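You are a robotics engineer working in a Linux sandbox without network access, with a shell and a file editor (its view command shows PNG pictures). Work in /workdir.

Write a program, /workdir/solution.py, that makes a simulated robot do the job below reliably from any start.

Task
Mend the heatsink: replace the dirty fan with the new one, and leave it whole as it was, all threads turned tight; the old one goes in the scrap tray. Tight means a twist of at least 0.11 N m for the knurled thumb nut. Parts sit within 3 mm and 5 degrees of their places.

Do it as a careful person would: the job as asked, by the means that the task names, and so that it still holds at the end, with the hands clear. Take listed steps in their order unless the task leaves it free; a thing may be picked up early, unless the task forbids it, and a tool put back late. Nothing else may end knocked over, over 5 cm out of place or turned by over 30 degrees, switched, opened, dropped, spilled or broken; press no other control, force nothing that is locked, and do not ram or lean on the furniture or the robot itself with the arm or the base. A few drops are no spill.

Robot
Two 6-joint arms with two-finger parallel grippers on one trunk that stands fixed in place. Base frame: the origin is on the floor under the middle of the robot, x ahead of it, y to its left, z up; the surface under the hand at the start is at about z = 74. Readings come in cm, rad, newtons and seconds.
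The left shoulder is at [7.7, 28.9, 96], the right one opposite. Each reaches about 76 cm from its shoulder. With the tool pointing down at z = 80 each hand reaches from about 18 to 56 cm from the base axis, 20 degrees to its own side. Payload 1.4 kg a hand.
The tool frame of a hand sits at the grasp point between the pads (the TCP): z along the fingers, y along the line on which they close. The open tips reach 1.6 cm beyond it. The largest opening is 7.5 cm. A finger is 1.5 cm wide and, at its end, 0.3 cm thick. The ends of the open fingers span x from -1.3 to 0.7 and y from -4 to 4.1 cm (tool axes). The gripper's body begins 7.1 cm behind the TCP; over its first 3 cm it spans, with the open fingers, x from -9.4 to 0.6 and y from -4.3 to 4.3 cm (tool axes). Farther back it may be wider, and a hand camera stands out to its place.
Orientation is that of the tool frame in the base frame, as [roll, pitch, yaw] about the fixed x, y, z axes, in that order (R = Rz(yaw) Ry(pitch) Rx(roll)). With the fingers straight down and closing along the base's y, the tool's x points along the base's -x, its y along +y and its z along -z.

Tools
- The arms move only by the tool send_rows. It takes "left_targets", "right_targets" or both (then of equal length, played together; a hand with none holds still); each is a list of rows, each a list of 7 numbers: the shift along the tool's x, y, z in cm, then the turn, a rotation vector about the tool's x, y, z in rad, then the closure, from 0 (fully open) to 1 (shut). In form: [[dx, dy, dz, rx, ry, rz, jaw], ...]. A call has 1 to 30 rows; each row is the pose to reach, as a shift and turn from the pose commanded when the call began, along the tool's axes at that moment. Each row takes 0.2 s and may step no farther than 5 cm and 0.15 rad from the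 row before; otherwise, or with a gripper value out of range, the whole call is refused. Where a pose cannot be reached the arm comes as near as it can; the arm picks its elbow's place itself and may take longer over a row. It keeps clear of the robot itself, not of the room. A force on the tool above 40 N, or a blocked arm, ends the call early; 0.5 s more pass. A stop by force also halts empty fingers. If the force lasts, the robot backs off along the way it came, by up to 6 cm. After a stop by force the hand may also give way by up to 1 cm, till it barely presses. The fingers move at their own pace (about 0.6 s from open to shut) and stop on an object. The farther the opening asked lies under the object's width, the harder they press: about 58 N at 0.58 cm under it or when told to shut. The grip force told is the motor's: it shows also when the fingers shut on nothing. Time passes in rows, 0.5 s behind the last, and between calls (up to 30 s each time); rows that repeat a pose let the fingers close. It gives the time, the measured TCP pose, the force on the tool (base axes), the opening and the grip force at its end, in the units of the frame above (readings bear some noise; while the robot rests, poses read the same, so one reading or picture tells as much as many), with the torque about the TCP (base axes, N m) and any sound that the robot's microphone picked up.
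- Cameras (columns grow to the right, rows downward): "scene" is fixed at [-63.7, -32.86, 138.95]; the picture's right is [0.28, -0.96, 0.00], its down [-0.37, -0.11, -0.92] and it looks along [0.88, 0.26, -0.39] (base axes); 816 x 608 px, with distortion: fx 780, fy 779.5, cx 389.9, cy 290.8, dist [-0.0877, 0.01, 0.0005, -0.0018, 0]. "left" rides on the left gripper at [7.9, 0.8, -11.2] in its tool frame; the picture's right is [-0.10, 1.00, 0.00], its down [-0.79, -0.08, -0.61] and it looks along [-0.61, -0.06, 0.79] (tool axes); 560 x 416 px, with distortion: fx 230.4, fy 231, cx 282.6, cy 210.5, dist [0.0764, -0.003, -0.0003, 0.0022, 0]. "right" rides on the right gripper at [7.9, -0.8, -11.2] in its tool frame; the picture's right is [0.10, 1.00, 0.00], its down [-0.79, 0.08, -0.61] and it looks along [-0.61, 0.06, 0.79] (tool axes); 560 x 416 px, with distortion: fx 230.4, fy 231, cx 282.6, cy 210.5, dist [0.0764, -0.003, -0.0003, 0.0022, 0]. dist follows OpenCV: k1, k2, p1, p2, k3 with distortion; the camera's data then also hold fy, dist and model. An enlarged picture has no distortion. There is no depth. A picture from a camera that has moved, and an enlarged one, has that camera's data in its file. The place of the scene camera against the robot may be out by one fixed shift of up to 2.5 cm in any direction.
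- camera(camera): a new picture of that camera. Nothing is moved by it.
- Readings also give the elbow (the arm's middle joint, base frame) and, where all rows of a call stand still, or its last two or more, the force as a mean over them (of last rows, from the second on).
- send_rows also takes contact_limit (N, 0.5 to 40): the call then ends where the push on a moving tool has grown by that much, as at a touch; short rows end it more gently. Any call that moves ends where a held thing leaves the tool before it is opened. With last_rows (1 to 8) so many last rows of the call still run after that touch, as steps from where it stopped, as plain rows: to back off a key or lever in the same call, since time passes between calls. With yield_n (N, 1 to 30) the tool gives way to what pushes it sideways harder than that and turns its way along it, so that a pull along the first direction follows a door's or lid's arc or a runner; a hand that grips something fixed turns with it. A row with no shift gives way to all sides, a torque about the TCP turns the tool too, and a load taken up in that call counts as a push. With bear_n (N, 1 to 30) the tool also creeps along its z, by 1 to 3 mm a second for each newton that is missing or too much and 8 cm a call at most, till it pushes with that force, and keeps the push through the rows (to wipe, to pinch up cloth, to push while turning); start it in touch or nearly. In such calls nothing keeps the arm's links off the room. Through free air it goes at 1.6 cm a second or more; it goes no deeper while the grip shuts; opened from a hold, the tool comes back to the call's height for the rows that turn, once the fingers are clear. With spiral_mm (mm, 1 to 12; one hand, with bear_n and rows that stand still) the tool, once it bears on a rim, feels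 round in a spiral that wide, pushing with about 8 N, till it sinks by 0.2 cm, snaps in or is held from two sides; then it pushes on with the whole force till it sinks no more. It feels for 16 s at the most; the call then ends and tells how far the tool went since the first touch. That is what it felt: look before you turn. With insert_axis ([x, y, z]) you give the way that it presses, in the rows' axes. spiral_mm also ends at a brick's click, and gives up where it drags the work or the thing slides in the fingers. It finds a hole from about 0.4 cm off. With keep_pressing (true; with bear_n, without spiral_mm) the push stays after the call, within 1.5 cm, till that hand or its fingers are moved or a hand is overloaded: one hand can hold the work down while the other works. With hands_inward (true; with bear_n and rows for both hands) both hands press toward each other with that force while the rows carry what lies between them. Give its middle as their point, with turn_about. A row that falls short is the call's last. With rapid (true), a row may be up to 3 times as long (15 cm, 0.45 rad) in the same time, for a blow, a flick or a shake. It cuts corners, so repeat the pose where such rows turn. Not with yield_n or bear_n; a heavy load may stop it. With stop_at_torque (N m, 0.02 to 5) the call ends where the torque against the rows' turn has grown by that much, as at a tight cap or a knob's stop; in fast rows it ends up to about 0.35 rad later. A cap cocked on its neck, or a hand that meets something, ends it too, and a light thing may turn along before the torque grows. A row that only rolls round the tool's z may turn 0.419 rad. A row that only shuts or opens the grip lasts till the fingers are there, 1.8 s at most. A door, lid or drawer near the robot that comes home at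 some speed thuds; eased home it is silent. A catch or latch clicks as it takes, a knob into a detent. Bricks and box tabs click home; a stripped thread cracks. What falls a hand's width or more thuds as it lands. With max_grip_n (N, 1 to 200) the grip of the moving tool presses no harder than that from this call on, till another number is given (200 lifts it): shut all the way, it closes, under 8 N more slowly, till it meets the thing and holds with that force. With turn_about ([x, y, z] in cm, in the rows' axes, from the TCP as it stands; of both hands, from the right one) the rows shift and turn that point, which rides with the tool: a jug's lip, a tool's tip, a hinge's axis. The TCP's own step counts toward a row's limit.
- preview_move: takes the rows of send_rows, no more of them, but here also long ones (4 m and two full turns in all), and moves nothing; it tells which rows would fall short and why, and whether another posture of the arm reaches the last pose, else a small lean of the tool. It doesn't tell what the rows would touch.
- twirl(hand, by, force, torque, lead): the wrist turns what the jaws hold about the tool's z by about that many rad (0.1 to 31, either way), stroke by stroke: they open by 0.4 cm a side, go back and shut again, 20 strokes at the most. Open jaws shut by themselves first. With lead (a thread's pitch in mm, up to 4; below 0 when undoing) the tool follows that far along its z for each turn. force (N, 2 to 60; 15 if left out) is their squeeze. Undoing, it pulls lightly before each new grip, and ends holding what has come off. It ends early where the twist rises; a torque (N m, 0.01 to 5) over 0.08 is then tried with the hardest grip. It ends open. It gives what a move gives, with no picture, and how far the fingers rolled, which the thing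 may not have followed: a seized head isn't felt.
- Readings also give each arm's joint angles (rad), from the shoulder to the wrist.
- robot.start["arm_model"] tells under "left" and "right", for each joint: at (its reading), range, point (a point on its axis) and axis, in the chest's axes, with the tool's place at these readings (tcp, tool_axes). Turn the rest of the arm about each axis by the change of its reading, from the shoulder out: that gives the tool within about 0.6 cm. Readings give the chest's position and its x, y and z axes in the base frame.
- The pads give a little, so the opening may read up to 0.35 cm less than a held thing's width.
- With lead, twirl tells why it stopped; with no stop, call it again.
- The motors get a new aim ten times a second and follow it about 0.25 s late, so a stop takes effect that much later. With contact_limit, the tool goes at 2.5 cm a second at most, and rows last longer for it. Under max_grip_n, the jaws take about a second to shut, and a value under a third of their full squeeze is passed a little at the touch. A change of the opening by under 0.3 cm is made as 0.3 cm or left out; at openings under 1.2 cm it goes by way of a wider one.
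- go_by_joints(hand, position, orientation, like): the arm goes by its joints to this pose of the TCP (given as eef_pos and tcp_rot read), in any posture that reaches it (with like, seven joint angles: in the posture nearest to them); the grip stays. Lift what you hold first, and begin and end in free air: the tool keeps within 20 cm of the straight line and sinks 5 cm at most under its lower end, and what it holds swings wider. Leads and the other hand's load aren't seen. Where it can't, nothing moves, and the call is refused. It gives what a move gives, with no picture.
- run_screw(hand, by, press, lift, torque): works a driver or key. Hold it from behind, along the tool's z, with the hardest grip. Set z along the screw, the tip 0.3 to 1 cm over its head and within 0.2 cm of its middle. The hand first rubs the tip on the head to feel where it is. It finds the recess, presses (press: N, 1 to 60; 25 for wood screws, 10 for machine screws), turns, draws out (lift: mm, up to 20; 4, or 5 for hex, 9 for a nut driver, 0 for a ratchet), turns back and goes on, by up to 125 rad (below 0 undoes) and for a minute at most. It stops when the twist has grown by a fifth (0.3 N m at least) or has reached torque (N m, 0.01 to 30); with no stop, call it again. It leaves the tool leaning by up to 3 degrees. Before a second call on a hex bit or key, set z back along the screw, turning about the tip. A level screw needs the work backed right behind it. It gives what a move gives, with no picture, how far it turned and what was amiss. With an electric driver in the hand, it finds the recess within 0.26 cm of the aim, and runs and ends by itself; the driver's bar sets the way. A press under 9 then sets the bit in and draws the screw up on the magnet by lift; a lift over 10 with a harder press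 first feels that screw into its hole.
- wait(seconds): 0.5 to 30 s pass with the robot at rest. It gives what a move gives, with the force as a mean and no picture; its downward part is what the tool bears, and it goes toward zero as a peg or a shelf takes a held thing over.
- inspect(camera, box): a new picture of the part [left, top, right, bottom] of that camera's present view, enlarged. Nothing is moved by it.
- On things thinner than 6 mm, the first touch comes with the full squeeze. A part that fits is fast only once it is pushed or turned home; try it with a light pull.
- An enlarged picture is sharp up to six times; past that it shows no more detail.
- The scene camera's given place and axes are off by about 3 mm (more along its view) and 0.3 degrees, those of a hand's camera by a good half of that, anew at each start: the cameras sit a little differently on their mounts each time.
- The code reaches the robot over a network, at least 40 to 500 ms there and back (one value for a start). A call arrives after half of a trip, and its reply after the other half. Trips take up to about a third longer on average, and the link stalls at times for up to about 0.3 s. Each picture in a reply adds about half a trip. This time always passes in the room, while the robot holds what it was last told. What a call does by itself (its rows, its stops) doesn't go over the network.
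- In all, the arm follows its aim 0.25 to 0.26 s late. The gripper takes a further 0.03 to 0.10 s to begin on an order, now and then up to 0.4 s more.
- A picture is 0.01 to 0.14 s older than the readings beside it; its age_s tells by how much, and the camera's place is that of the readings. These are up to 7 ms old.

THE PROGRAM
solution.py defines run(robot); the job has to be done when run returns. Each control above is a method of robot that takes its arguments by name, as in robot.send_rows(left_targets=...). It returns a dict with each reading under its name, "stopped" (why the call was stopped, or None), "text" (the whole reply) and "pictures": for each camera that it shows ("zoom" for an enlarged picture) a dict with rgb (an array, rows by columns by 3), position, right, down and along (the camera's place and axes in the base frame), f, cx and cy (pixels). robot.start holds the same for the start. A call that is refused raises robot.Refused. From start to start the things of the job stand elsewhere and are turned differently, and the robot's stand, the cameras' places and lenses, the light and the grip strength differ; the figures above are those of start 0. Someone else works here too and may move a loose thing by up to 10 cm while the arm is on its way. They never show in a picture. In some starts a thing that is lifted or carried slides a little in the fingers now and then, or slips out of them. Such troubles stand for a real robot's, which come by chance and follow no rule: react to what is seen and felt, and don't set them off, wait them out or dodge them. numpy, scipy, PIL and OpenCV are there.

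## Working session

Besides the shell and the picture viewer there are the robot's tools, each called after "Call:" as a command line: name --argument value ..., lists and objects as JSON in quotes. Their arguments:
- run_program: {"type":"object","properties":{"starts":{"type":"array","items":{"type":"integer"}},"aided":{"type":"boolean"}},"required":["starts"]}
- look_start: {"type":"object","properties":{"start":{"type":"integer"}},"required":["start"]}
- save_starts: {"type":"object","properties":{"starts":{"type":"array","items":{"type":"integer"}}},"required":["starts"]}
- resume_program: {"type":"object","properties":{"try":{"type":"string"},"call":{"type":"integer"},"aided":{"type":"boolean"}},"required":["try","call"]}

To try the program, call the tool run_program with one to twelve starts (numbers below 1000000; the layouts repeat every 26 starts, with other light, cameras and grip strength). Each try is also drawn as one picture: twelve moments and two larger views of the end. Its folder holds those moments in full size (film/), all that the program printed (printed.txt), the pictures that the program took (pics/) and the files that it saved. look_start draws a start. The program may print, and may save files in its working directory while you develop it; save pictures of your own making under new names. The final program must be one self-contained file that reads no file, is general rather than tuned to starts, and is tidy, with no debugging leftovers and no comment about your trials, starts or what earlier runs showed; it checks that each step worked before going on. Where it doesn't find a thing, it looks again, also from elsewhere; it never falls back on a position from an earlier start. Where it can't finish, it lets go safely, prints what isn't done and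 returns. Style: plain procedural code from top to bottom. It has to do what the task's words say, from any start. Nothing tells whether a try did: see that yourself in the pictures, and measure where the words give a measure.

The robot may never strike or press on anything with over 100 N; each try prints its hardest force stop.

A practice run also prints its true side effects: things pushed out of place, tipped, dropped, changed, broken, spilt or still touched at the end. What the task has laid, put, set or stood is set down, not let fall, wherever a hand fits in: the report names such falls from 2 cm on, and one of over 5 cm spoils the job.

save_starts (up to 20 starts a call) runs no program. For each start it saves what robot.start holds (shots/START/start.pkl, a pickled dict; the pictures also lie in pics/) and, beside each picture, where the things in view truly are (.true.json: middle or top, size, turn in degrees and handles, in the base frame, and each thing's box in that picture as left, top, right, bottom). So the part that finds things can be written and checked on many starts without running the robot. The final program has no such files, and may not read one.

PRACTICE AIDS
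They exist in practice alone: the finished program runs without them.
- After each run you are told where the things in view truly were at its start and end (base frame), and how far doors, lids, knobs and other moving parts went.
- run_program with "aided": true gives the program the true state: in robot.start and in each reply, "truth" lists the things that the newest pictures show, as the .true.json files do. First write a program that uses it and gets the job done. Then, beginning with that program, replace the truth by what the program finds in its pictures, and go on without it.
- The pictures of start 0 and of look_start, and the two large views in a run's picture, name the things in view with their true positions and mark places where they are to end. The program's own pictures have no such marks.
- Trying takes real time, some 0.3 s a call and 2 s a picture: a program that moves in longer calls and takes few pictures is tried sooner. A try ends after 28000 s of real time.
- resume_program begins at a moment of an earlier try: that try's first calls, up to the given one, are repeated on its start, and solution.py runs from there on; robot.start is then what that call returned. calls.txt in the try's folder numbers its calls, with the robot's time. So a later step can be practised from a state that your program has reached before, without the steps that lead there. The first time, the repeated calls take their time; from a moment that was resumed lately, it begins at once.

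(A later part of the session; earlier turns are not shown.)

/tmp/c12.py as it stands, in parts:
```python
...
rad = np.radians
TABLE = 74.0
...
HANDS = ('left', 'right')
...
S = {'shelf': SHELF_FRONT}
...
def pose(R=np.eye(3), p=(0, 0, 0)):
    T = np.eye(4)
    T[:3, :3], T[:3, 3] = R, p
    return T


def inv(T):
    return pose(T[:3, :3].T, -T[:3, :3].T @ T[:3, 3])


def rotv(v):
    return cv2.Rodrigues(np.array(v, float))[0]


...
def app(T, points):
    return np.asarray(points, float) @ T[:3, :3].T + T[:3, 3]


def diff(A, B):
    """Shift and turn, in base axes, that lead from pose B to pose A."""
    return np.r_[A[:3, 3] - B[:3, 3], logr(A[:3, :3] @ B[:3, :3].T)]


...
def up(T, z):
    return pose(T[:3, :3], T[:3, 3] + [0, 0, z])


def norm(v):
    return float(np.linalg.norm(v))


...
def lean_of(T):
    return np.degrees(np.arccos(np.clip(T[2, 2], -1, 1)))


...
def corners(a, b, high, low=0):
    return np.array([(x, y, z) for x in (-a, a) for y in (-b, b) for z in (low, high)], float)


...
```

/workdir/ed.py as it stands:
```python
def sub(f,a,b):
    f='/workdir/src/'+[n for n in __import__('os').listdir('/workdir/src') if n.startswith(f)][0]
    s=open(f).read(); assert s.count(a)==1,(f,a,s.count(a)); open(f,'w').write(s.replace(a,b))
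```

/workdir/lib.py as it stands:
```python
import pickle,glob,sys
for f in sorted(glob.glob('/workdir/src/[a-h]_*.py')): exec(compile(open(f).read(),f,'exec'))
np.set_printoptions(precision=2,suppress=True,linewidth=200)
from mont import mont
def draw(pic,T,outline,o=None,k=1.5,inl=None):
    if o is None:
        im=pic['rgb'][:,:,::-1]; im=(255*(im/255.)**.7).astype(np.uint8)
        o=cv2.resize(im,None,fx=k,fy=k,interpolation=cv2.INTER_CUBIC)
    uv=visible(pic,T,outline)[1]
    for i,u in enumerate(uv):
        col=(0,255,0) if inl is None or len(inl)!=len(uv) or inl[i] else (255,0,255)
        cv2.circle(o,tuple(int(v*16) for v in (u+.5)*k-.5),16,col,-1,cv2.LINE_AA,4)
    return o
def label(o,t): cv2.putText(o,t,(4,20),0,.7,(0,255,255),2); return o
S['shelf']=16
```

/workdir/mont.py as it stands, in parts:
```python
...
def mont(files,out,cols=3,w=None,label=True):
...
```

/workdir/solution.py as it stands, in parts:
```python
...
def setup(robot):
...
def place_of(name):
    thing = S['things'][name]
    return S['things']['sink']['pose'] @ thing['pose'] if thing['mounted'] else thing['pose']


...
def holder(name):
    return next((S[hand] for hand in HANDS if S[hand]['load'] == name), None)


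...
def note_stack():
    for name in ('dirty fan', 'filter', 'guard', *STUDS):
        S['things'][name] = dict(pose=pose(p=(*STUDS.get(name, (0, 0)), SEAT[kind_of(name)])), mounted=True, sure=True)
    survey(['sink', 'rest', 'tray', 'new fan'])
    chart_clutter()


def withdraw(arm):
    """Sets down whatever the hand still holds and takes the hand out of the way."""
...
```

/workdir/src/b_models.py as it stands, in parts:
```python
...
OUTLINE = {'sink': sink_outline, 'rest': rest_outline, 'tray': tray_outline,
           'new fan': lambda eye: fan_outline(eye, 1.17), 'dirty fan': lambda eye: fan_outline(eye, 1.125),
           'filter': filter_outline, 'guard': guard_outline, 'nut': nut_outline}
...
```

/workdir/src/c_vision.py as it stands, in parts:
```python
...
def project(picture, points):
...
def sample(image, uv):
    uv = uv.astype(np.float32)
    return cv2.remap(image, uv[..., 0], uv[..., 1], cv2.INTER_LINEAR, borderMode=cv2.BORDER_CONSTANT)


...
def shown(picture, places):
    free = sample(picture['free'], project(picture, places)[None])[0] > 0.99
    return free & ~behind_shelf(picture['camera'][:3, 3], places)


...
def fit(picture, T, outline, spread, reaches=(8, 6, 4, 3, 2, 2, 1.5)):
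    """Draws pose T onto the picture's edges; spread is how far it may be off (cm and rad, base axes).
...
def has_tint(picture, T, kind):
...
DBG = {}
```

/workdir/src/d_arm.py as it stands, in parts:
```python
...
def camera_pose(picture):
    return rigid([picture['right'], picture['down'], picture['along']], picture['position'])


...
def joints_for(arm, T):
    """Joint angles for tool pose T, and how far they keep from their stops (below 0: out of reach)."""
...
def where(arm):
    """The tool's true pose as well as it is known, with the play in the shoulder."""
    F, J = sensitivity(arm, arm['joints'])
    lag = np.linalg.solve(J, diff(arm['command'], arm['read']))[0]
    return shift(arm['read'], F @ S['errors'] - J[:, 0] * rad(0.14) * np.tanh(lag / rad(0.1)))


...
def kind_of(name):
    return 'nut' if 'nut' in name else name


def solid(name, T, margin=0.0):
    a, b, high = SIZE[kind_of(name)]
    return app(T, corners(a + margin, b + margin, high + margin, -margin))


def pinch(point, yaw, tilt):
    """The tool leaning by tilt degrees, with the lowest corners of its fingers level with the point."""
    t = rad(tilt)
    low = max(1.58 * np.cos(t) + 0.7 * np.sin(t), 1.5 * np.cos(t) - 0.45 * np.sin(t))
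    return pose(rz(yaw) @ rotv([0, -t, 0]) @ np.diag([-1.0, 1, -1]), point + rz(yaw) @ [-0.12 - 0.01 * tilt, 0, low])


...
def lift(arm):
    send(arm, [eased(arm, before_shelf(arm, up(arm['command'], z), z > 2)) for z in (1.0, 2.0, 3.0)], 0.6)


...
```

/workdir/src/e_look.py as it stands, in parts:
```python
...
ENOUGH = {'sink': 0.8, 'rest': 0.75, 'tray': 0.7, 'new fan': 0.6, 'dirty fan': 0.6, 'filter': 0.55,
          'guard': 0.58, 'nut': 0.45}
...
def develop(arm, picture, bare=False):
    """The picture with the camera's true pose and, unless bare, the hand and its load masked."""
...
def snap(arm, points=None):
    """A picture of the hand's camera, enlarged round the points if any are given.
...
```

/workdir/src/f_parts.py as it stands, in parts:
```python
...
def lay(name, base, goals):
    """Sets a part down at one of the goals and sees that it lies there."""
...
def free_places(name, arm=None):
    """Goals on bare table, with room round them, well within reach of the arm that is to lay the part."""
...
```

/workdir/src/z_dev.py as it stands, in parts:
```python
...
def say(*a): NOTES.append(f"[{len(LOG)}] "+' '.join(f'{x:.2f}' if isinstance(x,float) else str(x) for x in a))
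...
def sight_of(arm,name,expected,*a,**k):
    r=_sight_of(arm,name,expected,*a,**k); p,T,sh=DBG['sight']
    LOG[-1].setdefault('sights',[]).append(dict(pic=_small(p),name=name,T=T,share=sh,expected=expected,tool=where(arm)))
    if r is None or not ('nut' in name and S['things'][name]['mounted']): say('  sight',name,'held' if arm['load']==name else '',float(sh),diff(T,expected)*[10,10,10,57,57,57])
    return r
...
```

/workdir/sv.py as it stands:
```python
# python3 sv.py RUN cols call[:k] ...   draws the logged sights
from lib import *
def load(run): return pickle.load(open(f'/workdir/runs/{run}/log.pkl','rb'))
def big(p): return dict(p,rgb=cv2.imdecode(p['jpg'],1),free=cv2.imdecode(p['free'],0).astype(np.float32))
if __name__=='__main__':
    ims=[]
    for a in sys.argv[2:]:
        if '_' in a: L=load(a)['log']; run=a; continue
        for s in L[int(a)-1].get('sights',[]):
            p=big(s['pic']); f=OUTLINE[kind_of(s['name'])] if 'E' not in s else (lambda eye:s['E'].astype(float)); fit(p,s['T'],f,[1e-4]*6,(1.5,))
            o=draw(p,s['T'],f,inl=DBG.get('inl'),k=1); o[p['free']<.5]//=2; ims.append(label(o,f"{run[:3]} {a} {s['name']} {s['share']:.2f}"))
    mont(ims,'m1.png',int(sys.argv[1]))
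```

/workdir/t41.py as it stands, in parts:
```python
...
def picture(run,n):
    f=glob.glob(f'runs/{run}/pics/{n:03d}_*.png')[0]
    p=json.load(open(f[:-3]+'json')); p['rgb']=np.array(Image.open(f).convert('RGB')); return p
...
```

```bash
cd /workdir; cat > t58.py <<'E'
from t41 import *
run='086_start386'
ck=sorted(glob.glob('runs/072_start372/ck*.pkl'))[1]
ims=[]
for n in (400,410,435,447):
  for tilt in (37,):
    raw=picture(run,n)
    S.update(pickle.load(open(ck,'rb')))
    arm=S['left']
    arm['read']=camera_pose(raw)@inv(arm['given']); arm['command']=arm['read']; arm['joints']=joints_for(arm,arm['read'])[0]; arm['opening']=5.96
    S['errors']*=0
    arm['load']=name='new fan'; arm['held']=inv(pinch(np.array([0,0,.9]),0,tilt))
    tool=where(arm); print(n,'tool lean',180-lean_of(tool))
    for pitch in (0,-10,10,-20,20,-30,30):
        ex=tool@pose(rotv([0,rad(pitch),0]))@arm['held']
        seen=sight_of(arm,name,ex,(.3,.3,.3,.1,.1,.1),1.5 if pitch else 1,raw,bare=True)
        p,T,sh=DBG['sight']; eye=app(inv(T),p['camera'][:3,3])
        print('  ',pitch,round(sh,2),seen is not None,'held pitch',round(180-lean_of(inv(T)@tool)),'eye',eye, diff(inv(tool)@T,arm['held'])*[1,1,1,57,57,57])
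        if n in (400,435) and pitch in (0,-20,20,30): fit(p,T,OUTLINE[name],[1e-4]*6,(1.5,)); ims.append(label(draw(p,T,OUTLINE[name],inl=DBG['inl'],k=.8),'%d %d %.2f'%(n,pitch,sh)))
mont(ims,'m1.png',4)
E
python3 t58.py
```

```text
400 tool lean 36.79672049361179
   0 0.77 False held pitch 37 eye [-13.62   0.71   6.8 ] [-0.    0.22  0.01  0.01 -0.36 -0.  ]
   -10 0.23 False held pitch 32 eye [-13.34   0.19   8.01] [-0.31 -0.    0.21  2.65 -5.47  0.76]
   10 0.26 False held pitch 44 eye [-13.98   0.48   5.1 ] [ 0.44  0.15 -0.16  1.1   7.33  0.42]
   -20 0.18 False held pitch 18 eye [-11.56   1.92  10.72] [ -0.88   0.33   0.28  -4.66 -19.04  -1.03]
   20 0.22 False held pitch 58 eye [-12.48  -0.03   2.52] [ 2.4   0.14 -1.68  1.17 20.8   5.26]
   -30 0.15 False held pitch 5 eye [-9.01  1.56 12.83] [ -1.16   0.14  -0.03  -2.83 -32.44  -0.34]
   30 0.64 True held pitch 69 eye [-12.84   1.54   0.  ] [ 2.29  0.31 -1.49 -3.19 32.1  -2.55]
410 tool lean 69.26699205921456
   0 0.85 True held pitch 37 eye [-13.65   0.67   6.81] [-0.02  0.22  0.03  0.14 -0.39  0.1 ]
   -10 0.51 False held pitch 35 eye [-13.76   1.05   7.22] [-0.18  0.12  0.3  -0.78 -1.63 -0.45]
   10 0.2 False held pitch 45 eye [-12.97   2.11   4.43] [ 0.65  0.8  -1.18 -6.89  7.48 -4.41]
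   -20 0.2 False held pitch 25 eye [-13.59  -1.55  10.52] [ -1.18  -0.12   1.67   8.42 -12.49   2.17]
   20 0.17 False held pitch 58 eye [-12.73  -2.55   1.28] [ 1.16  1.15 -1.85  7.61 21.26  7.05]
   -30 0.17 False held pitch 16 eye [-11.24   0.78  11.17] [ -0.94  -0.04   0.2    0.68 -21.24   0.12]
   30 0.1 False held pitch 73 eye [-13.08   2.86  -1.53] [ 1.45  0.33 -1.25 -6.86 35.77 -7.01]
435 tool lean 72.90137537954828
   0 0.82 True held pitch 37 eye [-13.63   0.68   6.8 ] [-0.01  0.22  0.02  0.07 -0.35  0.08]
   -10 0.81 True held pitch 37 eye [-13.64   0.7    6.81] [-0.01  0.22  0.03  0.04 -0.37  0.05]
   10 0.2 False held pitch 47 eye [-13.85   0.91   4.16] [ 0.58  0.13 -0.54 -0.65 10.43  0.26]
   -20 0.22 False held pitch 27 eye [-13.74  -1.56   9.93] [ -1.02   0.46   1.5    6.61 -10.44   1.84]
   20 0.18 False held pitch 55 eye [-13.62   1.98   2.4 ] [ 1.03  0.24 -0.89 -3.66 18.32 -4.03]
   -30 0.17 False held pitch 17 eye [-9.85  3.78 10.82] [ -0.78   0.81  -0.53 -14.12 -25.14  -1.98]
   30 0.13 False held pitch 70 eye [-13.09   4.45  -1.05] [  1.26   0.36  -0.91 -14.2   32.8   -8.76]
447 tool lean 41.169613007774444
   0 0.81 False held pitch 37 eye [-13.63   0.68   6.82] [-0.01  0.22  0.03  0.08 -0.4   0.07]
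   -10 0.22 False held pitch 27 eye [-12.91   0.49   9.01] [-0.54 -0.01  0.3   1.57 -9.96  0.5 ]
   10 0.25 False held pitch 44 eye [-14.08   0.87   5.12] [ 0.4   0.24 -0.05 -0.62  7.42 -0.29]
   -20 0.27 False held pitch 18 eye [-11.55   1.81  10.75] [ -0.89   0.33   0.27  -4.31 -19.14  -0.81]
   20 0.16 False held pitch 56 eye [-15.35   3.57   1.88] [ -0.56  -0.02   0.43  -3.9   18.81 -10.69]
   -30 0.24 False held pitch 10 eye [-10.11   1.06  12.  ] [ -1.04   0.21   0.    -1.22 -26.96  -0.18]
   30 0.63 True held pitch 69 eye [-11.93   2.46   0.  ] [ 2.56  0.02 -2.21 -5.94 32.04 -4.45]
```

View /workdir/m1.png

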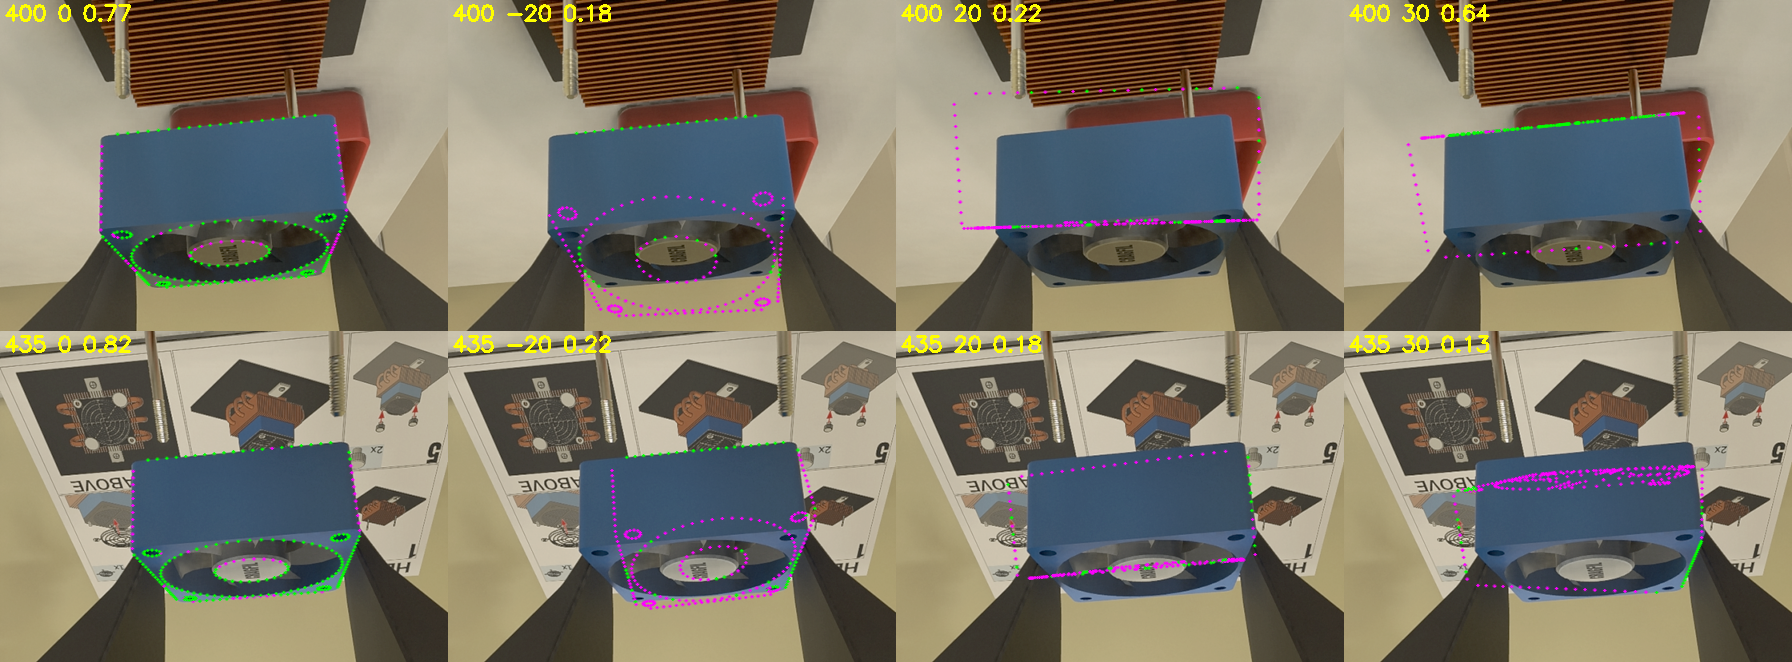

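```bash
cd /workdir; cat > e7.py <<'E'
from ed import sub
sub('c','''def in_pattern(''','''def steepness(picture, T):
    """How far the eye stands off the plane of a flat part. Seen edge-on, its outline fits any straight edge."""
    eye = app(inv(T), picture['camera'][:3, 3])
    return abs(eye[2] - 1) / norm(eye)


def in_pattern(''')
sub('e','''def sight_of(arm, name, expected, spread, radius, raw=None, bare=False):
    """The thing's pose near the expected one, or None."""
    kind = kind_of(name)
    picture = develop(arm, raw or snap(arm, solid(name, expected, 1.0 + 0.4 * radius)), bare)
''','''def sight_of(arm, name, expected, spread, radius, raw=None):
    """The thing's pose near the expected one, or None."""
    kind, held = kind_of(name), arm['load'] == name
    picture = develop(arm, raw or snap(arm, solid(name, expected, 1.0 + 0.4 * radius)), bare=held)
''')
sub('e','''    return seen if share >= ENOUGH[kind] * (0.75 if faint else 1) and has_tint(picture, seen, kind) else None
''','''    plausible = (kind == 'nut' or steepness(picture, seen) > 0.2) if held else has_tint(picture, seen, kind)
    return seen if plausible and share >= ENOUGH[kind] * (0.75 if faint else 1) else None
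''')
sub('e',"1.5 if pitch else 1.0, raw, bare=True)","1.5 if pitch else 1.0, raw)")
sub('f','''        eye = app(inv(T), picture['camera'][:3, 3])
        return kind == 'nut' or abs(eye[2] - 1) > 0.3 * norm(eye)
''','''        return kind == 'nut' or steepness(picture, T) > 0.3
''')
sub('f','''def stand_nut(name):''','''def put_down(arm):
    """Frees a hand of its load, if it has one: upright where the wrist can manage it, or else just as it hangs."""
    name = arm['load']
    if name:
        places = free_places(name)
        hanging = [(cost + 30, T @ pinch(np.zeros(3), 0, 8) @ arm['held']) for cost, T in places]
        lay(name, None, places + [(cost, up(T, max(0, TABLE - solid(name, T)[:, 2].min()))) for cost, T in hanging])


def stand_nut(name):''')
sub('h','''    """After a mishap: notes a load that has gone, opens empty hands, and takes the hands back and up a little."""
''','''    """After a mishap: notes a load that has gone, opens empty hands, and takes the hands back and up a little.
    When a step keeps failing, what they hold is put down, to be taken anew."""
''')
sub('h','''            lift(arm)


def attempt''','''            lift(arm)
    for hand in HANDS if S['tries'] in (4, 7) else ():
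        put_down(S[hand])


def attempt''')
sub('h','''        attempt(recover)
        if arm['load']:
            attempt(stand, arm['load'])
        attempt(park, arm)
''','''        attempt(recover)
        attempt(put_down, arm)
        attempt(park, arm)
''')
E
python3 e7.py; grep -n "bare" src/*.py | grep -v "S\['bare'\]" | cut -c1-150; sed -i 's/,raw,bare=True)/,raw)/' t58.py; python3 t58.py | grep -v False; cat rs.py mk.sh
```

```text
src/d_arm.py:21:             shelf=SHELF_FRONT, bare=np.zeros(MAP_PLACES.shape[:2], bool), clutter=np.zeros(MAP_PLACES.shape[:2]))
src/e_look.py:18:def develop(arm, picture, bare=False):
src/e_look.py:19:    """The picture with the camera's true pose and, unless bare, the hand and its load masked."""
src/e_look.py:26:    return cover(picture, [] if bare else solids)
src/e_look.py:46:    picture = develop(arm, snap(arm, app(tool, corners(3, arm['opening'] / 2 + 2, 2, -4))), bare=True)
src/e_look.py:115:    picture = develop(arm, raw or snap(arm, solid(name, expected, 1.0 + 0.4 * radius)), bare=held)
src/e_look.py:218:    """Adds to the map of bare table what this picture shows of it: smooth, bright and joined to the heatsink."""
src/e_look.py:237:    """Takes whatever stands beyond the bare table, and is not known, to rise steeply from its foot."""
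src/e_look.py:239:    strange = np.maximum.accumulate(bare) & ~bare & uncovered(('sink', 'rest', 'tray', 'new fan'), 3)
src/f_parts.py:249:    """Goals on bare table, with room round them, well within reach of the arm that is to lay the part."""
src/f_parts.py:253:            bare &= uncovered([other], 1.4 if 'nut' in other else 0)
src/f_parts.py:254:    room = cv2.distanceTransform(np.uint8(bare), cv2.DIST_L2, 5) * MAP_CELL - SIZE[kind_of(name)][0]
400 tool lean 36.79672049361179
   0 0.77 True held pitch 37 eye [-13.62   0.71   6.8 ] [-0.    0.22  0.01  0.01 -0.36 -0.  ]
410 tool lean 69.26699205921456
   0 0.85 True held pitch 37 eye [-13.65   0.67   6.81] [-0.02  0.22  0.03  0.14 -0.39  0.1 ]
435 tool lean 72.90137537954828
   0 0.82 True held pitch 37 eye [-13.63   0.68   6.8 ] [-0.01  0.22  0.02  0.07 -0.35  0.08]
   -10 0.81 True held pitch 37 eye [-13.64   0.7    6.81] [-0.01  0.22  0.03  0.04 -0.37  0.05]
447 tool lean 41.169613007774444
   0 0.81 True held pitch 37 eye [-13.63   0.68   6.82] [-0.01  0.22  0.03  0.08 -0.4   0.07]
# python3 rs.py RUN ck [call [code]] : builds solution.py that resumes with that checkpoint's state (call must be a picture or wait)
import sys,pickle,zlib,base64,os,numpy as np
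os.system('sh mk.sh')
from sv import *
S.update(pickle.load(open(f'runs/{sys.argv[1]}/ck{sys.argv[2]}.pkl','rb')))
n=sys.argv[3] if len(sys.argv)>3 else sys.argv[2]
if n!=sys.argv[2]:
    L=load(sys.argv[1])['log']
    for l in L[int(sys.argv[2]):int(n)]:
        note(l['r'])
        for h in HANDS:
            if h+'_targets' in l['kw']: S[h]['width']=7.5*(1-l['kw'][h+'_targets'][-1][6])
    for h in HANDS: S[h]['command']=L[int(n)-1]['cmd'][h]
for h in HANDS: S[h].setdefault('way_back',[])
S['shelf']=SHELF_FRONT+where(S['right'])[0,3]-S['right']['read'][0,3]
if 'clutter' not in S: chart_clutter()
if len(sys.argv)>4: exec(sys.argv[4])
for h in ('left','right'): S[h]['lens']=dict(S[h]['lens'],rgb=np.zeros_like(S[h]['lens']['rgb']))
open('solution.py','a').write('RESUME=(%r,%s)\n'%(base64.b64encode(zlib.compress(pickle.dumps(dict(S)))).decode(),n))
cat src/[a-h]_*.py src/z_dev.py > solution.py; python3 -c "import solution"
```

```bash
cd /workdir; sh mk.sh; cat >> solution.py <<'E'
def _run(robot):
    global plan_for, grasps_on
    setup(robot); note_stack()
    g0,p0=grasps_on,plan_for
    grasps_on=lambda n:[(c+3*abs(180-lean_of(g)-31),g) for c,g in g0(n)]
    attempt(fetch,'new fan',None,[(0,up(place_of('new fan'),8))])
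    grasps_on=g0
    arm=holder('new fan'); say('held lean',180-lean_of(arm['held']))
    plan_for=lambda n,b,goals:p0(n,b,goals[len(goals)//2:])
    try: put_down(arm)
    except RuntimeError as e: say('put_down raised',str(e))
    plan_for=p0
    attempt(find_upright,'new fan'); say('found',place_of('new fan')[:3,3],lean_of(place_of('new fan')))
    attempt(fetch,'new fan',None,[(0,up(place_of('new fan'),8))])
    for h in HANDS: withdraw(S[h])
E
```

```text
(no output)
```

Call:
run_program --starts '[386,384]' --aided true

```text
start 386: the program ran to its end; ended at 151 s after 68 calls; force stops 0; side effects: none; picture: runs/087_start386/film.png
truly, at the start (base frame, cm): new fan middle [25.2, -4.7, 75.2], turned 52.0 degrees; dust filter middle [45.3, 5.7, 82.6], turned -135.0 degrees; wire guard middle [45.3, 5.7, 83.4], turned -135.0 degrees; knurled thumb nut middle [45.3, 9.2, 84.1], turned -135.0 degrees; knurled thumb nut middle [45.3, 2.1, 84.1], turned -135.0 degrees; dirty fan middle [45.3, 5.7, 81.0], turned -135.0 degrees; cool scrap top [56.9, 20.2, 74.4], turned -135.0 degrees; brown parts box lid flap middle [27.6, -17.0, 74.1], turned to 0.0 degrees (shut 90.0, open 0.0); ribbed parts rest middle [40.7, -12.4, 74.6], turned -135.0 degrees; brown parts box left lid wing middle [13.7, -15.8, 74.1], turned to 0.0 degrees (shut 90.0, open 0.0); copper heatsink middle [45.3, 5.7, 78.9], turned -135.0 degrees; brown parts box lid middle [21.0, -23.5, 74.1], turned to 0.0 degrees (shut 90.0, open 0.0); scrap tray middle [56.9, 20.2, 75.7], turned -135.0 degrees; brown parts box right lid wing middle [28.8, -30.8, 74.1], turned to 0.0 degrees (shut 90.0, open 0.0); brown parts box back wall middle [14.2, -30.4, 74.1], turned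 to -0.0 degrees (shut 90.0, open 0.0); brown parts box right back ear middle [22.4, -38.7, 74.1], turned to 0.0 degrees (shut 90.0, open 0.0)
truly, at the end (base frame, cm): new fan middle [30.4, 2.8, 75.2], turned 135.0 degrees; dust filter middle [45.3, 5.7, 82.6], turned -135.0 degrees; wire guard middle [45.3, 5.7, 83.4], turned -135.0 degrees; knurled thumb nut middle [45.3, 9.2, 84.1], turned -135.0 degrees; knurled thumb nut middle [45.3, 2.1, 84.1], turned -135.0 degrees; dirty fan middle [45.3, 5.7, 81.0], turned -135.0 degrees; cool scrap top [56.9, 20.2, 74.4], turned -135.0 degrees; brown parts box right back ear middle [22.4, -38.7, 74.1], turned to 0.0 degrees (shut 90.0, open 0.0); brown parts box right lid wing middle [28.8, -30.8, 74.1], turned to 0.0 degrees (shut 90.0, open 0.0); leaflet middle [30.7, -61.1, 87.3], turned -135.0 degrees; brown parts box back wall middle [14.2, -30.4, 74.1], turned to -0.0 degrees (shut 90.0, open 0.0); brown parts box lid middle [21.0, -23.5, 74.1], turned to 0.0 degrees (shut 90.0, open 0.0); brown parts box right side middle [15.2, -45.9, 74.1], turned to 0.0 degrees (shut 90.0, open 0.0); brown parts box lid flap middle [27.6, -17.0, 74.1], turned to 0.0 degrees (shut 90.0, open 0.0); brown parts box middle [7.0, -37.6, 74.1], turned -45.0 degrees; brown parts box right front ear middle [8.0, -53.1, 74.1], turned to -0.0 degrees (shut 90.0, open 0.0)
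truly, parts that move: brown parts box lid flap turns from 90 (shut) to 0 (open) degrees: 0 at the start, 0 to 0 on the way, 0 at the end; brown parts box left lid wing turns from 90 (shut) to 0 (open) degrees: 0 at the start, 0 to 0 on the way, 0 at the end; brown parts box lid turns from 90 (shut) to 0 (open) degrees: 0 at the start, 0 to 0 on the way, 0 at the end; brown parts box right lid wing turns from 90 (shut) to 0 (open) degrees: 0 at the start, 0 to 0 on the way, 0 at the end; brown parts box back wall turns from 90 (shut) to 0 (open) degrees: -0 at the start, -0 to -0 on the way, -0 at the end; brown parts box right back ear turns from 90 (shut) to 0 (open) degrees: 0 at the start, 0 to 0 on the way, 0 at the end; brown parts box right side turns from 90 (shut) to 0 (open) degrees: 0 at the start, 0 to 0 on the way, 0 at the end; brown parts box right front ear turns from 90 (shut) to 0 (open) degrees: -0 at the start, -0 to -0 on the way, -0 at the end

start 384: the program ran to its end; ended at 222 s after 98 calls; force stops 0; side effects: none; picture: runs/087_start384/film.png
truly, at the start (base frame, cm): new fan middle [27.8, -17.3, 75.2], turned -138.0 degrees; dust filter middle [45.3, -8.5, 82.6], turned -135.0 degrees; wire guard middle [45.3, -8.5, 83.4], turned -135.0 degrees; knurled thumb nut middle [45.3, -4.9, 84.1], turned -135.0 degrees; knurled thumb nut middle [45.3, -12.0, 84.1], turned -135.0 degrees; dirty fan middle [45.3, -8.5, 81.0], turned -135.0 degrees; cool scrap top [56.9, 6.0, 74.4], turned -135.0 degrees; brown parts box lid flap middle [27.6, -31.1, 74.1], turned to 0.0 degrees (shut 90.0, open 0.0); copper heatsink middle [45.3, -8.5, 78.9], turned -135.0 degrees; ribbed parts rest middle [40.7, -26.5, 74.6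], turned -135.0 degrees; brown parts box left lid wing middle [13.7, -29.9, 74.1], turned to 0.0 degrees (shut 90.0, open 0.0); brown parts box lid middle [21.0, -37.6, 74.1], turned to 0.0 degrees (shut 90.0, open 0.0); scrap tray middle [56.9, 6.0, 75.7], turned -135.0 degrees; brown parts box right lid wing middle [28.8, -44.9, 74.1], turned to 0.0 degrees (shut 90.0, open 0.0); brown parts box back wall middle [14.2, -44.5, 74.1], turned to -0.0 degrees (shut 90.0, open 0.0); leaflet middle [66.3, -35.6, 87.3], turned -138.0 degrees
truly, at the end (base frame, cm): new fan middle [51.7, -21.4, 75.2], turned -89.0 degrees; dust filter middle [45.3, -8.5, 82.6], turned -135.0 degrees; wire guard middle [45.3, -8.5, 83.4], turned -135.0 degrees; knurled thumb nut middle [45.3, -4.9, 84.1], turned -135.0 degrees; knurled thumb nut middle [45.3, -12.0, 84.1], turned -135.0 degrees; dirty fan middle [45.3, -8.5, 81.0], turned -135.0 degrees; cool scrap top [56.9, 6.0, 74.4], turned -135.0 degrees; brown parts box lid flap middle [27.6, -31.1, 74.1], turned to 0.0 degrees (shut 90.0, open 0.0); brown parts box lid middle [21.0, -37.6, 74.1], turned to 0.0 degrees (shut 90.0, open 0.0); brown parts box right lid wing middle [28.8, -44.9, 74.1], turned to 0.0 degrees (shut 90.0, open 0.0); brown parts box left lid wing middle [13.7, -29.9, 74.1], turned to 0.0 degrees (shut 90.0, open 0.0); brown parts box back wall middle [14.2, -44.5, 74.1], turned to -0.0 degrees (shut 90.0, open 0.0); ribbed parts rest middle [40.7, -26.5, 74.6], turned -135.0 degrees; brown parts box right back ear middle [22.4, -52.8, 74.1], turned to 0.0 degrees (shut 90.0, open 0.0); brown parts box middle [7.0, -51.7, 74.1], turned -45.0 degrees; brown parts box right side middle [15.2, -60.0, 74.1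], turned to 0.0 degrees (shut 90.0, open 0.0)
truly, parts that move: brown parts box lid flap turns from 90 (shut) to 0 (open) degrees: 0 at the start, 0 to 0 on the way, 0 at the end; brown parts box left lid wing turns from 90 (shut) to 0 (open) degrees: 0 at the start, 0 to 0 on the way, 0 at the end; brown parts box lid turns from 90 (shut) to 0 (open) degrees: 0 at the start, 0 to 0 on the way, 0 at the end; brown parts box right lid wing turns from 90 (shut) to 0 (open) degrees: 0 at the start, 0 to 0 on the way, 0 at the end; brown parts box back wall turns from 90 (shut) to 0 (open) degrees: -0 at the start, -0 to -0 on the way, -0 at the end; brown parts box right back ear turns from 90 (shut) to 0 (open) degrees: 0 at the start, 0 to 0 on the way, 0 at the end; brown parts box right side turns from 90 (shut) to 0 (open) degrees: 0 at the start, 0 to 0 on the way, 0 at the end; door turns from 0 (shut) to 100 (open) degrees: 0 at the start, 0 to 0 on the way, 0 at the end
Trying again: the new fan is not where it was
Trying again: the new fan is not where it was
```

```bash
cd /workdir; for r in 386 384; do cut -c1-170 runs/087_start$r/notes.txt | tail -42; echo; done
```

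```text
[8]   learn left [-0.13  0.1  16.79 -2.98 -3.08 -0.02] 2.38
[10]   learn left [-0.42 -0.26 -2.19 -0.55 -0.34  0.08] 0.89
[12]   learn left [ 2.16  1.11  0.21 -0.36 -0.18 -0.  ] 0.80
[16]   learn right [19.41 17.14  8.72  2.24  0.13 -1.14] 1.89
[18]   learn right [-2.47  0.51  1.04  0.14 -0.09  0.23] 0.92
[20]   learn right [ 1.84  0.42  0.52  0.44  0.13 -0.25] 0.61
[20]   plan new fan 2.79 left tilt 30 turn -66 goal [24.43 -4.54 82.  ] 51
[23]   learn left [ 0.19  0.3   0.3  -0.18 -0.57  0.1 ] 1.10
[25]   learn left [ 0.2   0.66  0.47 -0.11 -0.33 -0.04] 2.46
[27]   learn left [ 1.55 -0.06 -0.52 -0.06  0.16 -0.1 ] 3.06
[29]   learn left [-1.49  0.33  1.12  0.01 -0.21  0.19] 3.82
[31]   sight new fan  0.94 [-2.82 -2.6   1.89 -0.61  0.18 -0.06]
[33]   sight new fan  0.86 [-0.13  0.31  0.11  0.   -0.02  0.01]
[37]   grasp [-0.19  0.89  0.54]
[38] held lean 30.86
[38]   plan new fan 30.03 left tilt 30 turn 4 goal [28.44  3.56 75.18] 135
[40]   sight new fan held 0.84 [-2.45  1.78 -8.37  0.14 -0.62 -0.26]
[44]   sight new fan  0.28 [ 2.27 -1.24 -3.82  1.34 -3.65  2.19]
[44] put_down raised the new fan is not where it was
[48]   hunt new fan 0.94 [29.2   2.78 74.14] 0
[48] found [29.2   2.78 74.14] 0.20
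[48]   plan new fan 0.20 left tilt 7 turn 5 goal [29.2   2.78 82.14] 45
[50]   sight new fan  0.99 [ 0.74  0.31 -0.35 -0.22 -0.25  0.25]
[52]   sight new fan  0.99 [-0.68 -0.06  0.13  0.02 -0.06 -0.01]
[56]   grasp [0.5  0.91 1.26]
[59]   plan new fan 0.03 left tilt 7 turn 4 goal [29.  3. 74.] 45
[61]   sight new fan held 0.90 [-0.09 -0.56 -0.12  0.07  0.16 -0.02]
[65]   sight new fan  0.98 [ 1.59  0.08  1.77 -0.31 -0.11  0.12]
[68] END 101.36 15.54

[10]   learn left [ 1.4  -0.09  0.89  0.43  0.74  0.23] 0.78
[12]   learn left [-4.32 -1.8   4.69 -0.71  1.56  0.34] 6.70
[16]   learn right [-1.31 -2.01  1.24 -0.14 -0.58 -2.31] 0.98
[18]   learn right [-1.12 -2.44 -0.07 -1.06 -0.24  0.11] 1.23
[20]   learn right [ 0.35 -1.49 -1.45 -0.28 -0.06  0.18] 0.78
[20]   plan new fan 4.98 left tilt 30 turn 16 goal [ 28.06 -17.49  82.  ] 41
[24]   sink share 0.69 0.76
[24]   learn left [ 3.56 -1.91  8.06 -0.8   0.22 -0.07] 4.36
[27]   sink share 0.81 0.58
[27]   learn left [ 2.85 -2.09  0.9  -0.8  -0.16  0.14] 5.64
[32]   learn left [-1.56 -0.03  0.55 -0.06 -0.2  -0.07] 1.91
[35]   learn left [ 0.06  0.02 -0.19  0.07  0.1   0.09] 0.60
[37]   sight new fan  0.91 [-0.07 -2.37  1.06 -0.41  0.1  -0.23]
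[39]   sight new fan  0.86 [ 0.08 -0.53  0.25  0.01  0.    0.03]
[39] MISHAP the new fan is not where it was @ fetch locate
[41]   plan new fan 6.07 right tilt 30 turn -78 goal [ 28.06 -17.49  82.  ] 41
[46]   learn right [-1.15  1.86  1.15 -0.19 -0.29 -0.08] 1.47
[48]   learn right [-0.97  0.39 -0.04  0.21  0.15  0.13] 1.33
[50]   learn right [-0.22  0.14  0.95  0.   -0.22  0.13] 2.02
[52]   learn right [-0.47  0.39  0.45  0.04  0.   -0.11] 0.80
[54]   sight new fan  0.87 [ 0.78  2.97 -0.1   0.42 -0.33 -0.04]
[56]   sight new fan  0.82 [-0.07  1.15  0.37  0.03  0.03  0.09]
[56] MISHAP the new fan is not where it was @ fetch locate
[58]   plan new fan 12.57 right tilt 28 turn -77 goal [ 28.06 -17.49  82.  ] 41
[60]   sight new fan  0.94 [-1.25 -0.6   0.53 -0.48  0.4  -0.06]
[62]   sight new fan  0.97 [ 1.26 -1.06  0.04  0.16  0.04 -0.25]
[66]   grasp [ 0.22  0.83 -0.19]
[67] held lean 27.87
[67]   plan new fan 30.06 right tilt 27 turn -9 goal [ 53.13 -22.5   75.76] 89
[69]   sight new fan held 0.81 [-1.99  0.55 -1.43  0.19 -0.38  0.31]
[73]   sight new fan  0.24 [-0.86 -0.35 -0.94 -0.88  0.03 -0.24]
[73] put_down raised the new fan is not where it was
[77]   hunt new fan 0.88 [ 51.91 -22.37  74.04] 0
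[77] found [ 51.91 -22.37  74.04] 0.33
[77]   plan new fan 0.26 right tilt 7 turn -9 goal [ 51.91 -22.37  82.04] 0
[79]   sight new fan  0.94 [-0.59  0.95 -0.8   0.13 -0.22  0.11]
[81]   sight new fan  0.92 [-0.14 -0.66  0.16  0.05  0.08 -0.13]
[85]   grasp [ 0.79 -0.22  2.26]
[90]   plan new fan 0.06 right tilt 8 turn -9 goal [ 52.  -22.5  74. ] 0
[92]   sight new fan held 0.89 [ 0.09  0.1   0.11 -0.18 -0.06 -0.08]
[96]   sight new fan  0.92 [ 0.81  1.35  0.46 -0.08 -0.14  0.01]
[98] END 141.19 20.80
```

```bash
cd /workdir; cat > t59.py <<'E'
from sv import *
import os
rows=[]
def ratios(p,places):
    c=sample(cv2.blur(p['rgb'],(3,3)),project(p,places)[None])[0][shown(p,places)]+3.
    return c[:,2]/c[:,0]
for f in sorted(glob.glob('runs/0[678]*/log.pkl')):
    run=f.split('/')[1]
    try: L=load(run)['log']
    except Exception: continue
    for i,l in enumerate(L):
        for s in l.get('sights',[]):
            if 'fan' in s['name'] and s['share']>.7:
                p=big(s['pic']); T=s['T']; st=steepness(p,T)
                r=ratios(p,app(T,corners(2.2,2.2,2.5,2.5)))
                if len(r): rows.append((s['name']=='new fan',st,np.median(r),s['share'],run,i+1))
for new in (True,False):
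  for lo,hi in ((0,.3),(.3,.45),(.45,.55),(.55,.7),(.7,1.1)):
    v=np.array([r[2] for r in rows if r[0]==new and lo<=r[1]<hi])
    if len(v): print('new' if new else 'dirty',lo,hi,len(v),np.percentile(v,[0,5,50,95,100]))
print([(r[4],r[5],round(r[1],2),round(r[2],2)) for r in rows if (r[2]<1.25 if r[0] else r[2]>.9)])
E
python3 t59.py
```

```text
new 0.3 0.45 6 [2.46 2.52 2.9  3.05 3.06]
new 0.45 0.55 53 [1.11 2.14 2.81 2.97 3.15]
new 0.55 0.7 14 [1.43 1.55 2.21 2.49 2.79]
new 0.7 1.1 353 [1.59 1.89 2.31 2.82 3.14]
dirty 0.3 0.45 15 [0.39 0.4  0.47 0.51 0.51]
dirty 0.45 0.55 11 [0.34 0.35 0.42 0.5  0.5 ]
dirty 0.55 0.7 49 [0.35 0.38 0.43 0.49 0.51]
dirty 0.7 1.1 55 [0.36 0.38 0.45 0.5  0.53]
[('087_start384', 39, np.float64(0.51), np.float64(1.12)), ('087_start384', 56, np.float64(0.51), np.float64(1.11))]
```

```bash
cd /workdir; cat > e8.py <<'E'
from ed import sub
sub('e','''    """The thing's pose near the expected one, or None."""
''','''    """The thing's pose near the expected one, or None.
    Glare may hide a fan's colour, so one that shows plainly where it was expected needs no more proof."""
''')
sub('e','''    if share < ENOUGH[kind] + 0.15:
''','''    plain = share >= ENOUGH[kind] + 0.15
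    if not plain:
''')
sub('e','''    plausible = (kind == 'nut' or steepness(picture, seen) > 0.2) if held else has_tint(picture, seen, kind)
''','''    if held:
        plausible = kind == 'nut' or steepness(picture, seen) > 0.2
    else:
        plausible = plain and 'fan' in kind or has_tint(picture, seen, kind)
''')
E
python3 e8.py; sed -n 108,138p src/e_look.py; sh mk.sh
```

```text
def remember(name, T, mounted=False):
    S['things'][name] = dict(pose=inv(place_of('sink')) @ T if mounted else T, mounted=mounted, sure=True)


def sight_of(arm, name, expected, spread, radius, raw=None):
    """The thing's pose near the expected one, or None.
    Glare may hide a fan's colour, so one that shows plainly where it was expected needs no more proof."""
    kind, held = kind_of(name), arm['load'] == name
    picture = develop(arm, raw or snap(arm, solid(name, expected, 1.0 + 0.4 * radius)), bare=held)
    if kind == 'nut':
        picture = shrunk(picture, min(1, 22 * norm(picture['camera'][:3, 3] - expected[:3, 3]) / picture['f']))
        spread = spread if lies(expected) else (*spread[:5], 0.001)
    if kind in ('rest', 'tray'):
        picture = cover(picture, [solid(other, place_of(other), 0.3)
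                                  for other in ('guard', 'filter', 'dirty fan', 'sink') if other in S['things']])
    seen, share, _ = fit(picture, expected, OUTLINE[kind], spread)
    plain = share >= ENOUGH[kind] + 0.15
    if not plain:
        seen, share, _ = max((seen, share, None), detect(picture, kind, turned(expected, kind, 12), radius, spread),
                             key=lambda result: result[1])
    S.update(picture=picture, share=share)
    DBG['sight'] = (picture, seen, share)
    faint = (behind_shelf(picture['camera'][:3, 3], solid(name, expected, 1.0)).any()
             or kind == 'nut' and lean_of(expected) > 135)
    if held:
        plausible = kind == 'nut' or steepness(picture, seen) > 0.2
    else:
        plausible = plain and 'fan' in kind or has_tint(picture, seen, kind)
    return seen if plausible and share >= ENOUGH[kind] * (0.75 if faint else 1) else None
```

Call:
run_program --starts '[386,412]'

```text
start 386: the program ran to its end; ended at 2074 s after 1036 calls; force stops 0; side effects: none; picture: runs/088_start386/film.png
truly, at the start (base frame, cm): new fan middle [25.2, -4.7, 75.2], turned 52.0 degrees; dust filter middle [45.3, 5.7, 82.6], turned -135.0 degrees; wire guard middle [45.3, 5.7, 83.4], turned -135.0 degrees; knurled thumb nut middle [45.3, 9.2, 84.1], turned -135.0 degrees; knurled thumb nut middle [45.3, 2.1, 84.1], turned -135.0 degrees; dirty fan middle [45.3, 5.7, 81.0], turned -135.0 degrees; cool scrap top [56.9, 20.2, 74.4], turned -135.0 degrees; brown parts box lid flap middle [27.6, -17.0, 74.1], turned to 0.0 degrees (shut 90.0, open 0.0); ribbed parts rest middle [40.7, -12.4, 74.6], turned -135.0 degrees; brown parts box left lid wing middle [13.7, -15.8, 74.1], turned to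 0.0 degrees (shut 90.0, open 0.0); copper heatsink middle [45.3, 5.7, 78.9], turned -135.0 degrees; brown parts box lid middle [21.0, -23.5, 74.1], turned to 0.0 degrees (shut 90.0, open 0.0); scrap tray middle [56.9, 20.2, 75.7], turned -135.0 degrees; brown parts box right lid wing middle [28.8, -30.8, 74.1], turned to 0.0 degrees (shut 90.0, open 0.0); brown parts box back wall middle [14.2, -30.4, 74.1], turned to -0.0 degrees (shut 90.0, open 0.0); brown parts box right back ear middle [22.4, -38.7, 74.1], turned to 0.0 degrees (shut 90.0, open 0.0)
truly, at the end (base frame, cm): new fan middle [45.3, 5.6, 81.0], turned -135.0 degrees; dust filter middle [45.3, 5.7, 82.6], turned -135.0 degrees; wire guard middle [45.2, 5.7, 83.4], turned -134.0 degrees; knurled thumb nut middle [45.3, 9.2, 84.1], turned -157.0 degrees; knurled thumb nut middle [45.3, 2.1, 84.1], turned -153.0 degrees; dirty fan middle [56.9, 20.1, 75.6], turned 135.0 degrees; cool scrap top [56.9, 20.2, 74.4], turned -135.0 degrees; brown parts box right back ear middle [22.4, -38.7, 74.1], turned to 0.0 degrees (shut 90.0, open 0.0); brown parts box right lid wing middle [28.8, -30.8, 74.1], turned to 0.0 degrees (shut 90.0, open 0.0); leaflet middle [30.7, -61.1, 87.3], turned -135.0 degrees; brown parts box right side middle [15.2, -45.9, 74.1], turned to 0.0 degrees (shut 90.0, open 0.0); brown parts box back wall middle [14.2, -30.4, 74.1], turned to -0.0 degrees (shut 90.0, open 0.0); brown parts box lid middle [21.0, -23.5, 74.1], turned to 0.0 degrees (shut 90.0, open 0.0); brown parts box lid flap middle [27.6, -17.0, 74.1], turned to 0.0 degrees (shut 90.0, open 0.0); brown parts box middle [7.0, -37.6, 74.1], turned -45.0 degrees; brown parts box right front ear middle [8.0, -53.1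, 74.1], turned to -0.0 degrees (shut 90.0, open 0.0)
truly, parts that move: brown parts box lid flap turns from 90 (shut) to 0 (open) degrees: 0 at the start, 0 to 0 on the way, 0 at the end; brown parts box left lid wing turns from 90 (shut) to 0 (open) degrees: 0 at the start, 0 to 0 on the way, 0 at the end; brown parts box lid turns from 90 (shut) to 0 (open) degrees: 0 at the start, 0 to 0 on the way, 0 at the end; brown parts box right lid wing turns from 90 (shut) to 0 (open) degrees: 0 at the start, 0 to 0 on the way, 0 at the end; brown parts box back wall turns from 90 (shut) to 0 (open) degrees: -0 at the start, -0 to -0 on the way, -0 at the end; brown parts box right back ear turns from 90 (shut) to 0 (open) degrees: 0 at the start, 0 to 0 on the way, 0 at the end; brown parts box right side turns from 90 (shut) to 0 (open) degrees: 0 at the start, 0 to 0 on the way, 0 at the end; brown parts box right front ear turns from 90 (shut) to 0 (open) degrees: -0 at the start, -0 to -0 on the way, -0 at the end
Trying again: stopped in row 18 (left hand): the held thing left the tool; the commanded pose is now the measured one
Trying again: the fingers did not close well on the filter

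start 412: the program ran to its end; ended at 2264 s after 1018 calls; force stops 0; side effects: none; picture: runs/088_start412/film.png
truly, at the start (base frame, cm): new fan middle [25.2, -4.7, 75.2], turned 52.0 degrees; dust filter middle [45.3, 5.7, 82.6], turned -135.0 degrees; wire guard middle [45.3, 5.7, 83.4], turned -135.0 degrees; knurled thumb nut middle [45.3, 9.2, 84.1], turned -135.0 degrees; knurled thumb nut middle [45.3, 2.1, 84.1], turned -135.0 degrees; dirty fan middle [45.3, 5.7, 81.0], turned -135.0 degrees; cool scrap top [56.9, 20.2, 74.4], turned -135.0 degrees; brown parts box lid flap middle [27.6, -17.0, 74.1], turned to 0.0 degrees (shut 90.0, open 0.0); ribbed parts rest middle [40.7, -12.4, 74.6], turned -135.0 degrees; brown parts box left lid wing middle [13.7, -15.8, 74.1], turned to 0.0 degrees (shut 90.0, open 0.0); brown parts box lid middle [21.0, -23.5, 74.1], turned to 0.0 degrees (shut 90.0, open 0.0); copper heatsink middle [45.3, 5.7, 78.9], turned -135.0 degrees; scrap tray middle [56.9, 20.2, 75.7], turned -135.0 degrees; brown parts box right lid wing middle [28.8, -30.8, 74.1], turned to 0.0 degrees (shut 90.0, open 0.0); brown parts box back wall middle [14.2, -30.4, 74.1], turned to -0.0 degrees (shut 90.0, open 0.0); brown parts box right back ear middle [22.4, -38.7, 74.1], turned to 0.0 degrees (shut 90.0, open 0.0)
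truly, at the end (base frame, cm): new fan middle [45.3, 5.6, 81.0], turned -135.0 degrees; dust filter middle [45.3, 5.6, 82.6], turned -135.0 degrees; wire guard middle [45.3, 5.6, 83.4], turned -135.0 degrees; knurled thumb nut middle [45.3, 9.2, 84.1], turned -162.0 degrees; knurled thumb nut middle [45.3, 2.1, 84.1], turned -153.0 degrees; dirty fan middle [56.9, 20.2, 75.6], turned -135.0 degrees; cool scrap top [56.9, 20.2, 74.4], turned -135.0 degrees; brown parts box right back ear middle [22.4, -38.7, 74.1], turned to 0.0 degrees (shut 90.0, open 0.0); brown parts box right lid wing middle [28.8, -30.8, 74.1], turned to 0.0 degrees (shut 90.0, open 0.0); leaflet middle [30.7, -61.1, 87.3], turned -135.0 degrees; brown parts box lid middle [21.0, -23.5, 74.1], turned to 0.0 degrees (shut 90.0, open 0.0); brown parts box back wall middle [14.2, -30.4, 74.1], turned to -0.0 degrees (shut 90.0, open 0.0); brown parts box right side middle [15.2, -45.9, 74.1], turned to 0.0 degrees (shut 90.0, open 0.0); brown parts box lid flap middle [27.6, -17.0, 74.1], turned to 0.0 degrees (shut 90.0, open 0.0); brown parts box middle [7.0, -37.6, 74.1], turned -45.0 degrees; brown parts box left lid wing middle [13.7, -15.8, 74.1], turned to 0.0 degrees (shut 90.0, open 0.0)
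truly, parts that move: brown parts box lid flap turns from 90 (shut) to 0 (open) degrees: 0 at the start, 0 to 0 on the way, 0 at the end; brown parts box left lid wing turns from 90 (shut) to 0 (open) degrees: 0 at the start, 0 to 0 on the way, 0 at the end; brown parts box lid turns from 90 (shut) to 0 (open) degrees: 0 at the start, 0 to 0 on the way, 0 at the end; brown parts box right lid wing turns from 90 (shut) to 0 (open) degrees: 0 at the start, 0 to 0 on the way, 0 at the end; brown parts box back wall turns from 90 (shut) to 0 (open) degrees: -0 at the start, -0 to -0 on the way, -0 at the end; brown parts box right back ear turns from 90 (shut) to 0 (open) degrees: 0 at the start, 0 to 0 on the way, 0 at the end; brown parts box right side turns from 90 (shut) to 0 (open) degrees: 0 at the start, 0 to 0 on the way, 0 at the end; brown parts box left back ear turns from 90 (shut) to 0 (open) degrees: 0 at the start, 0 to 0 on the way, 0 at the end
Trying again: the fingers did not close well on the guard
```

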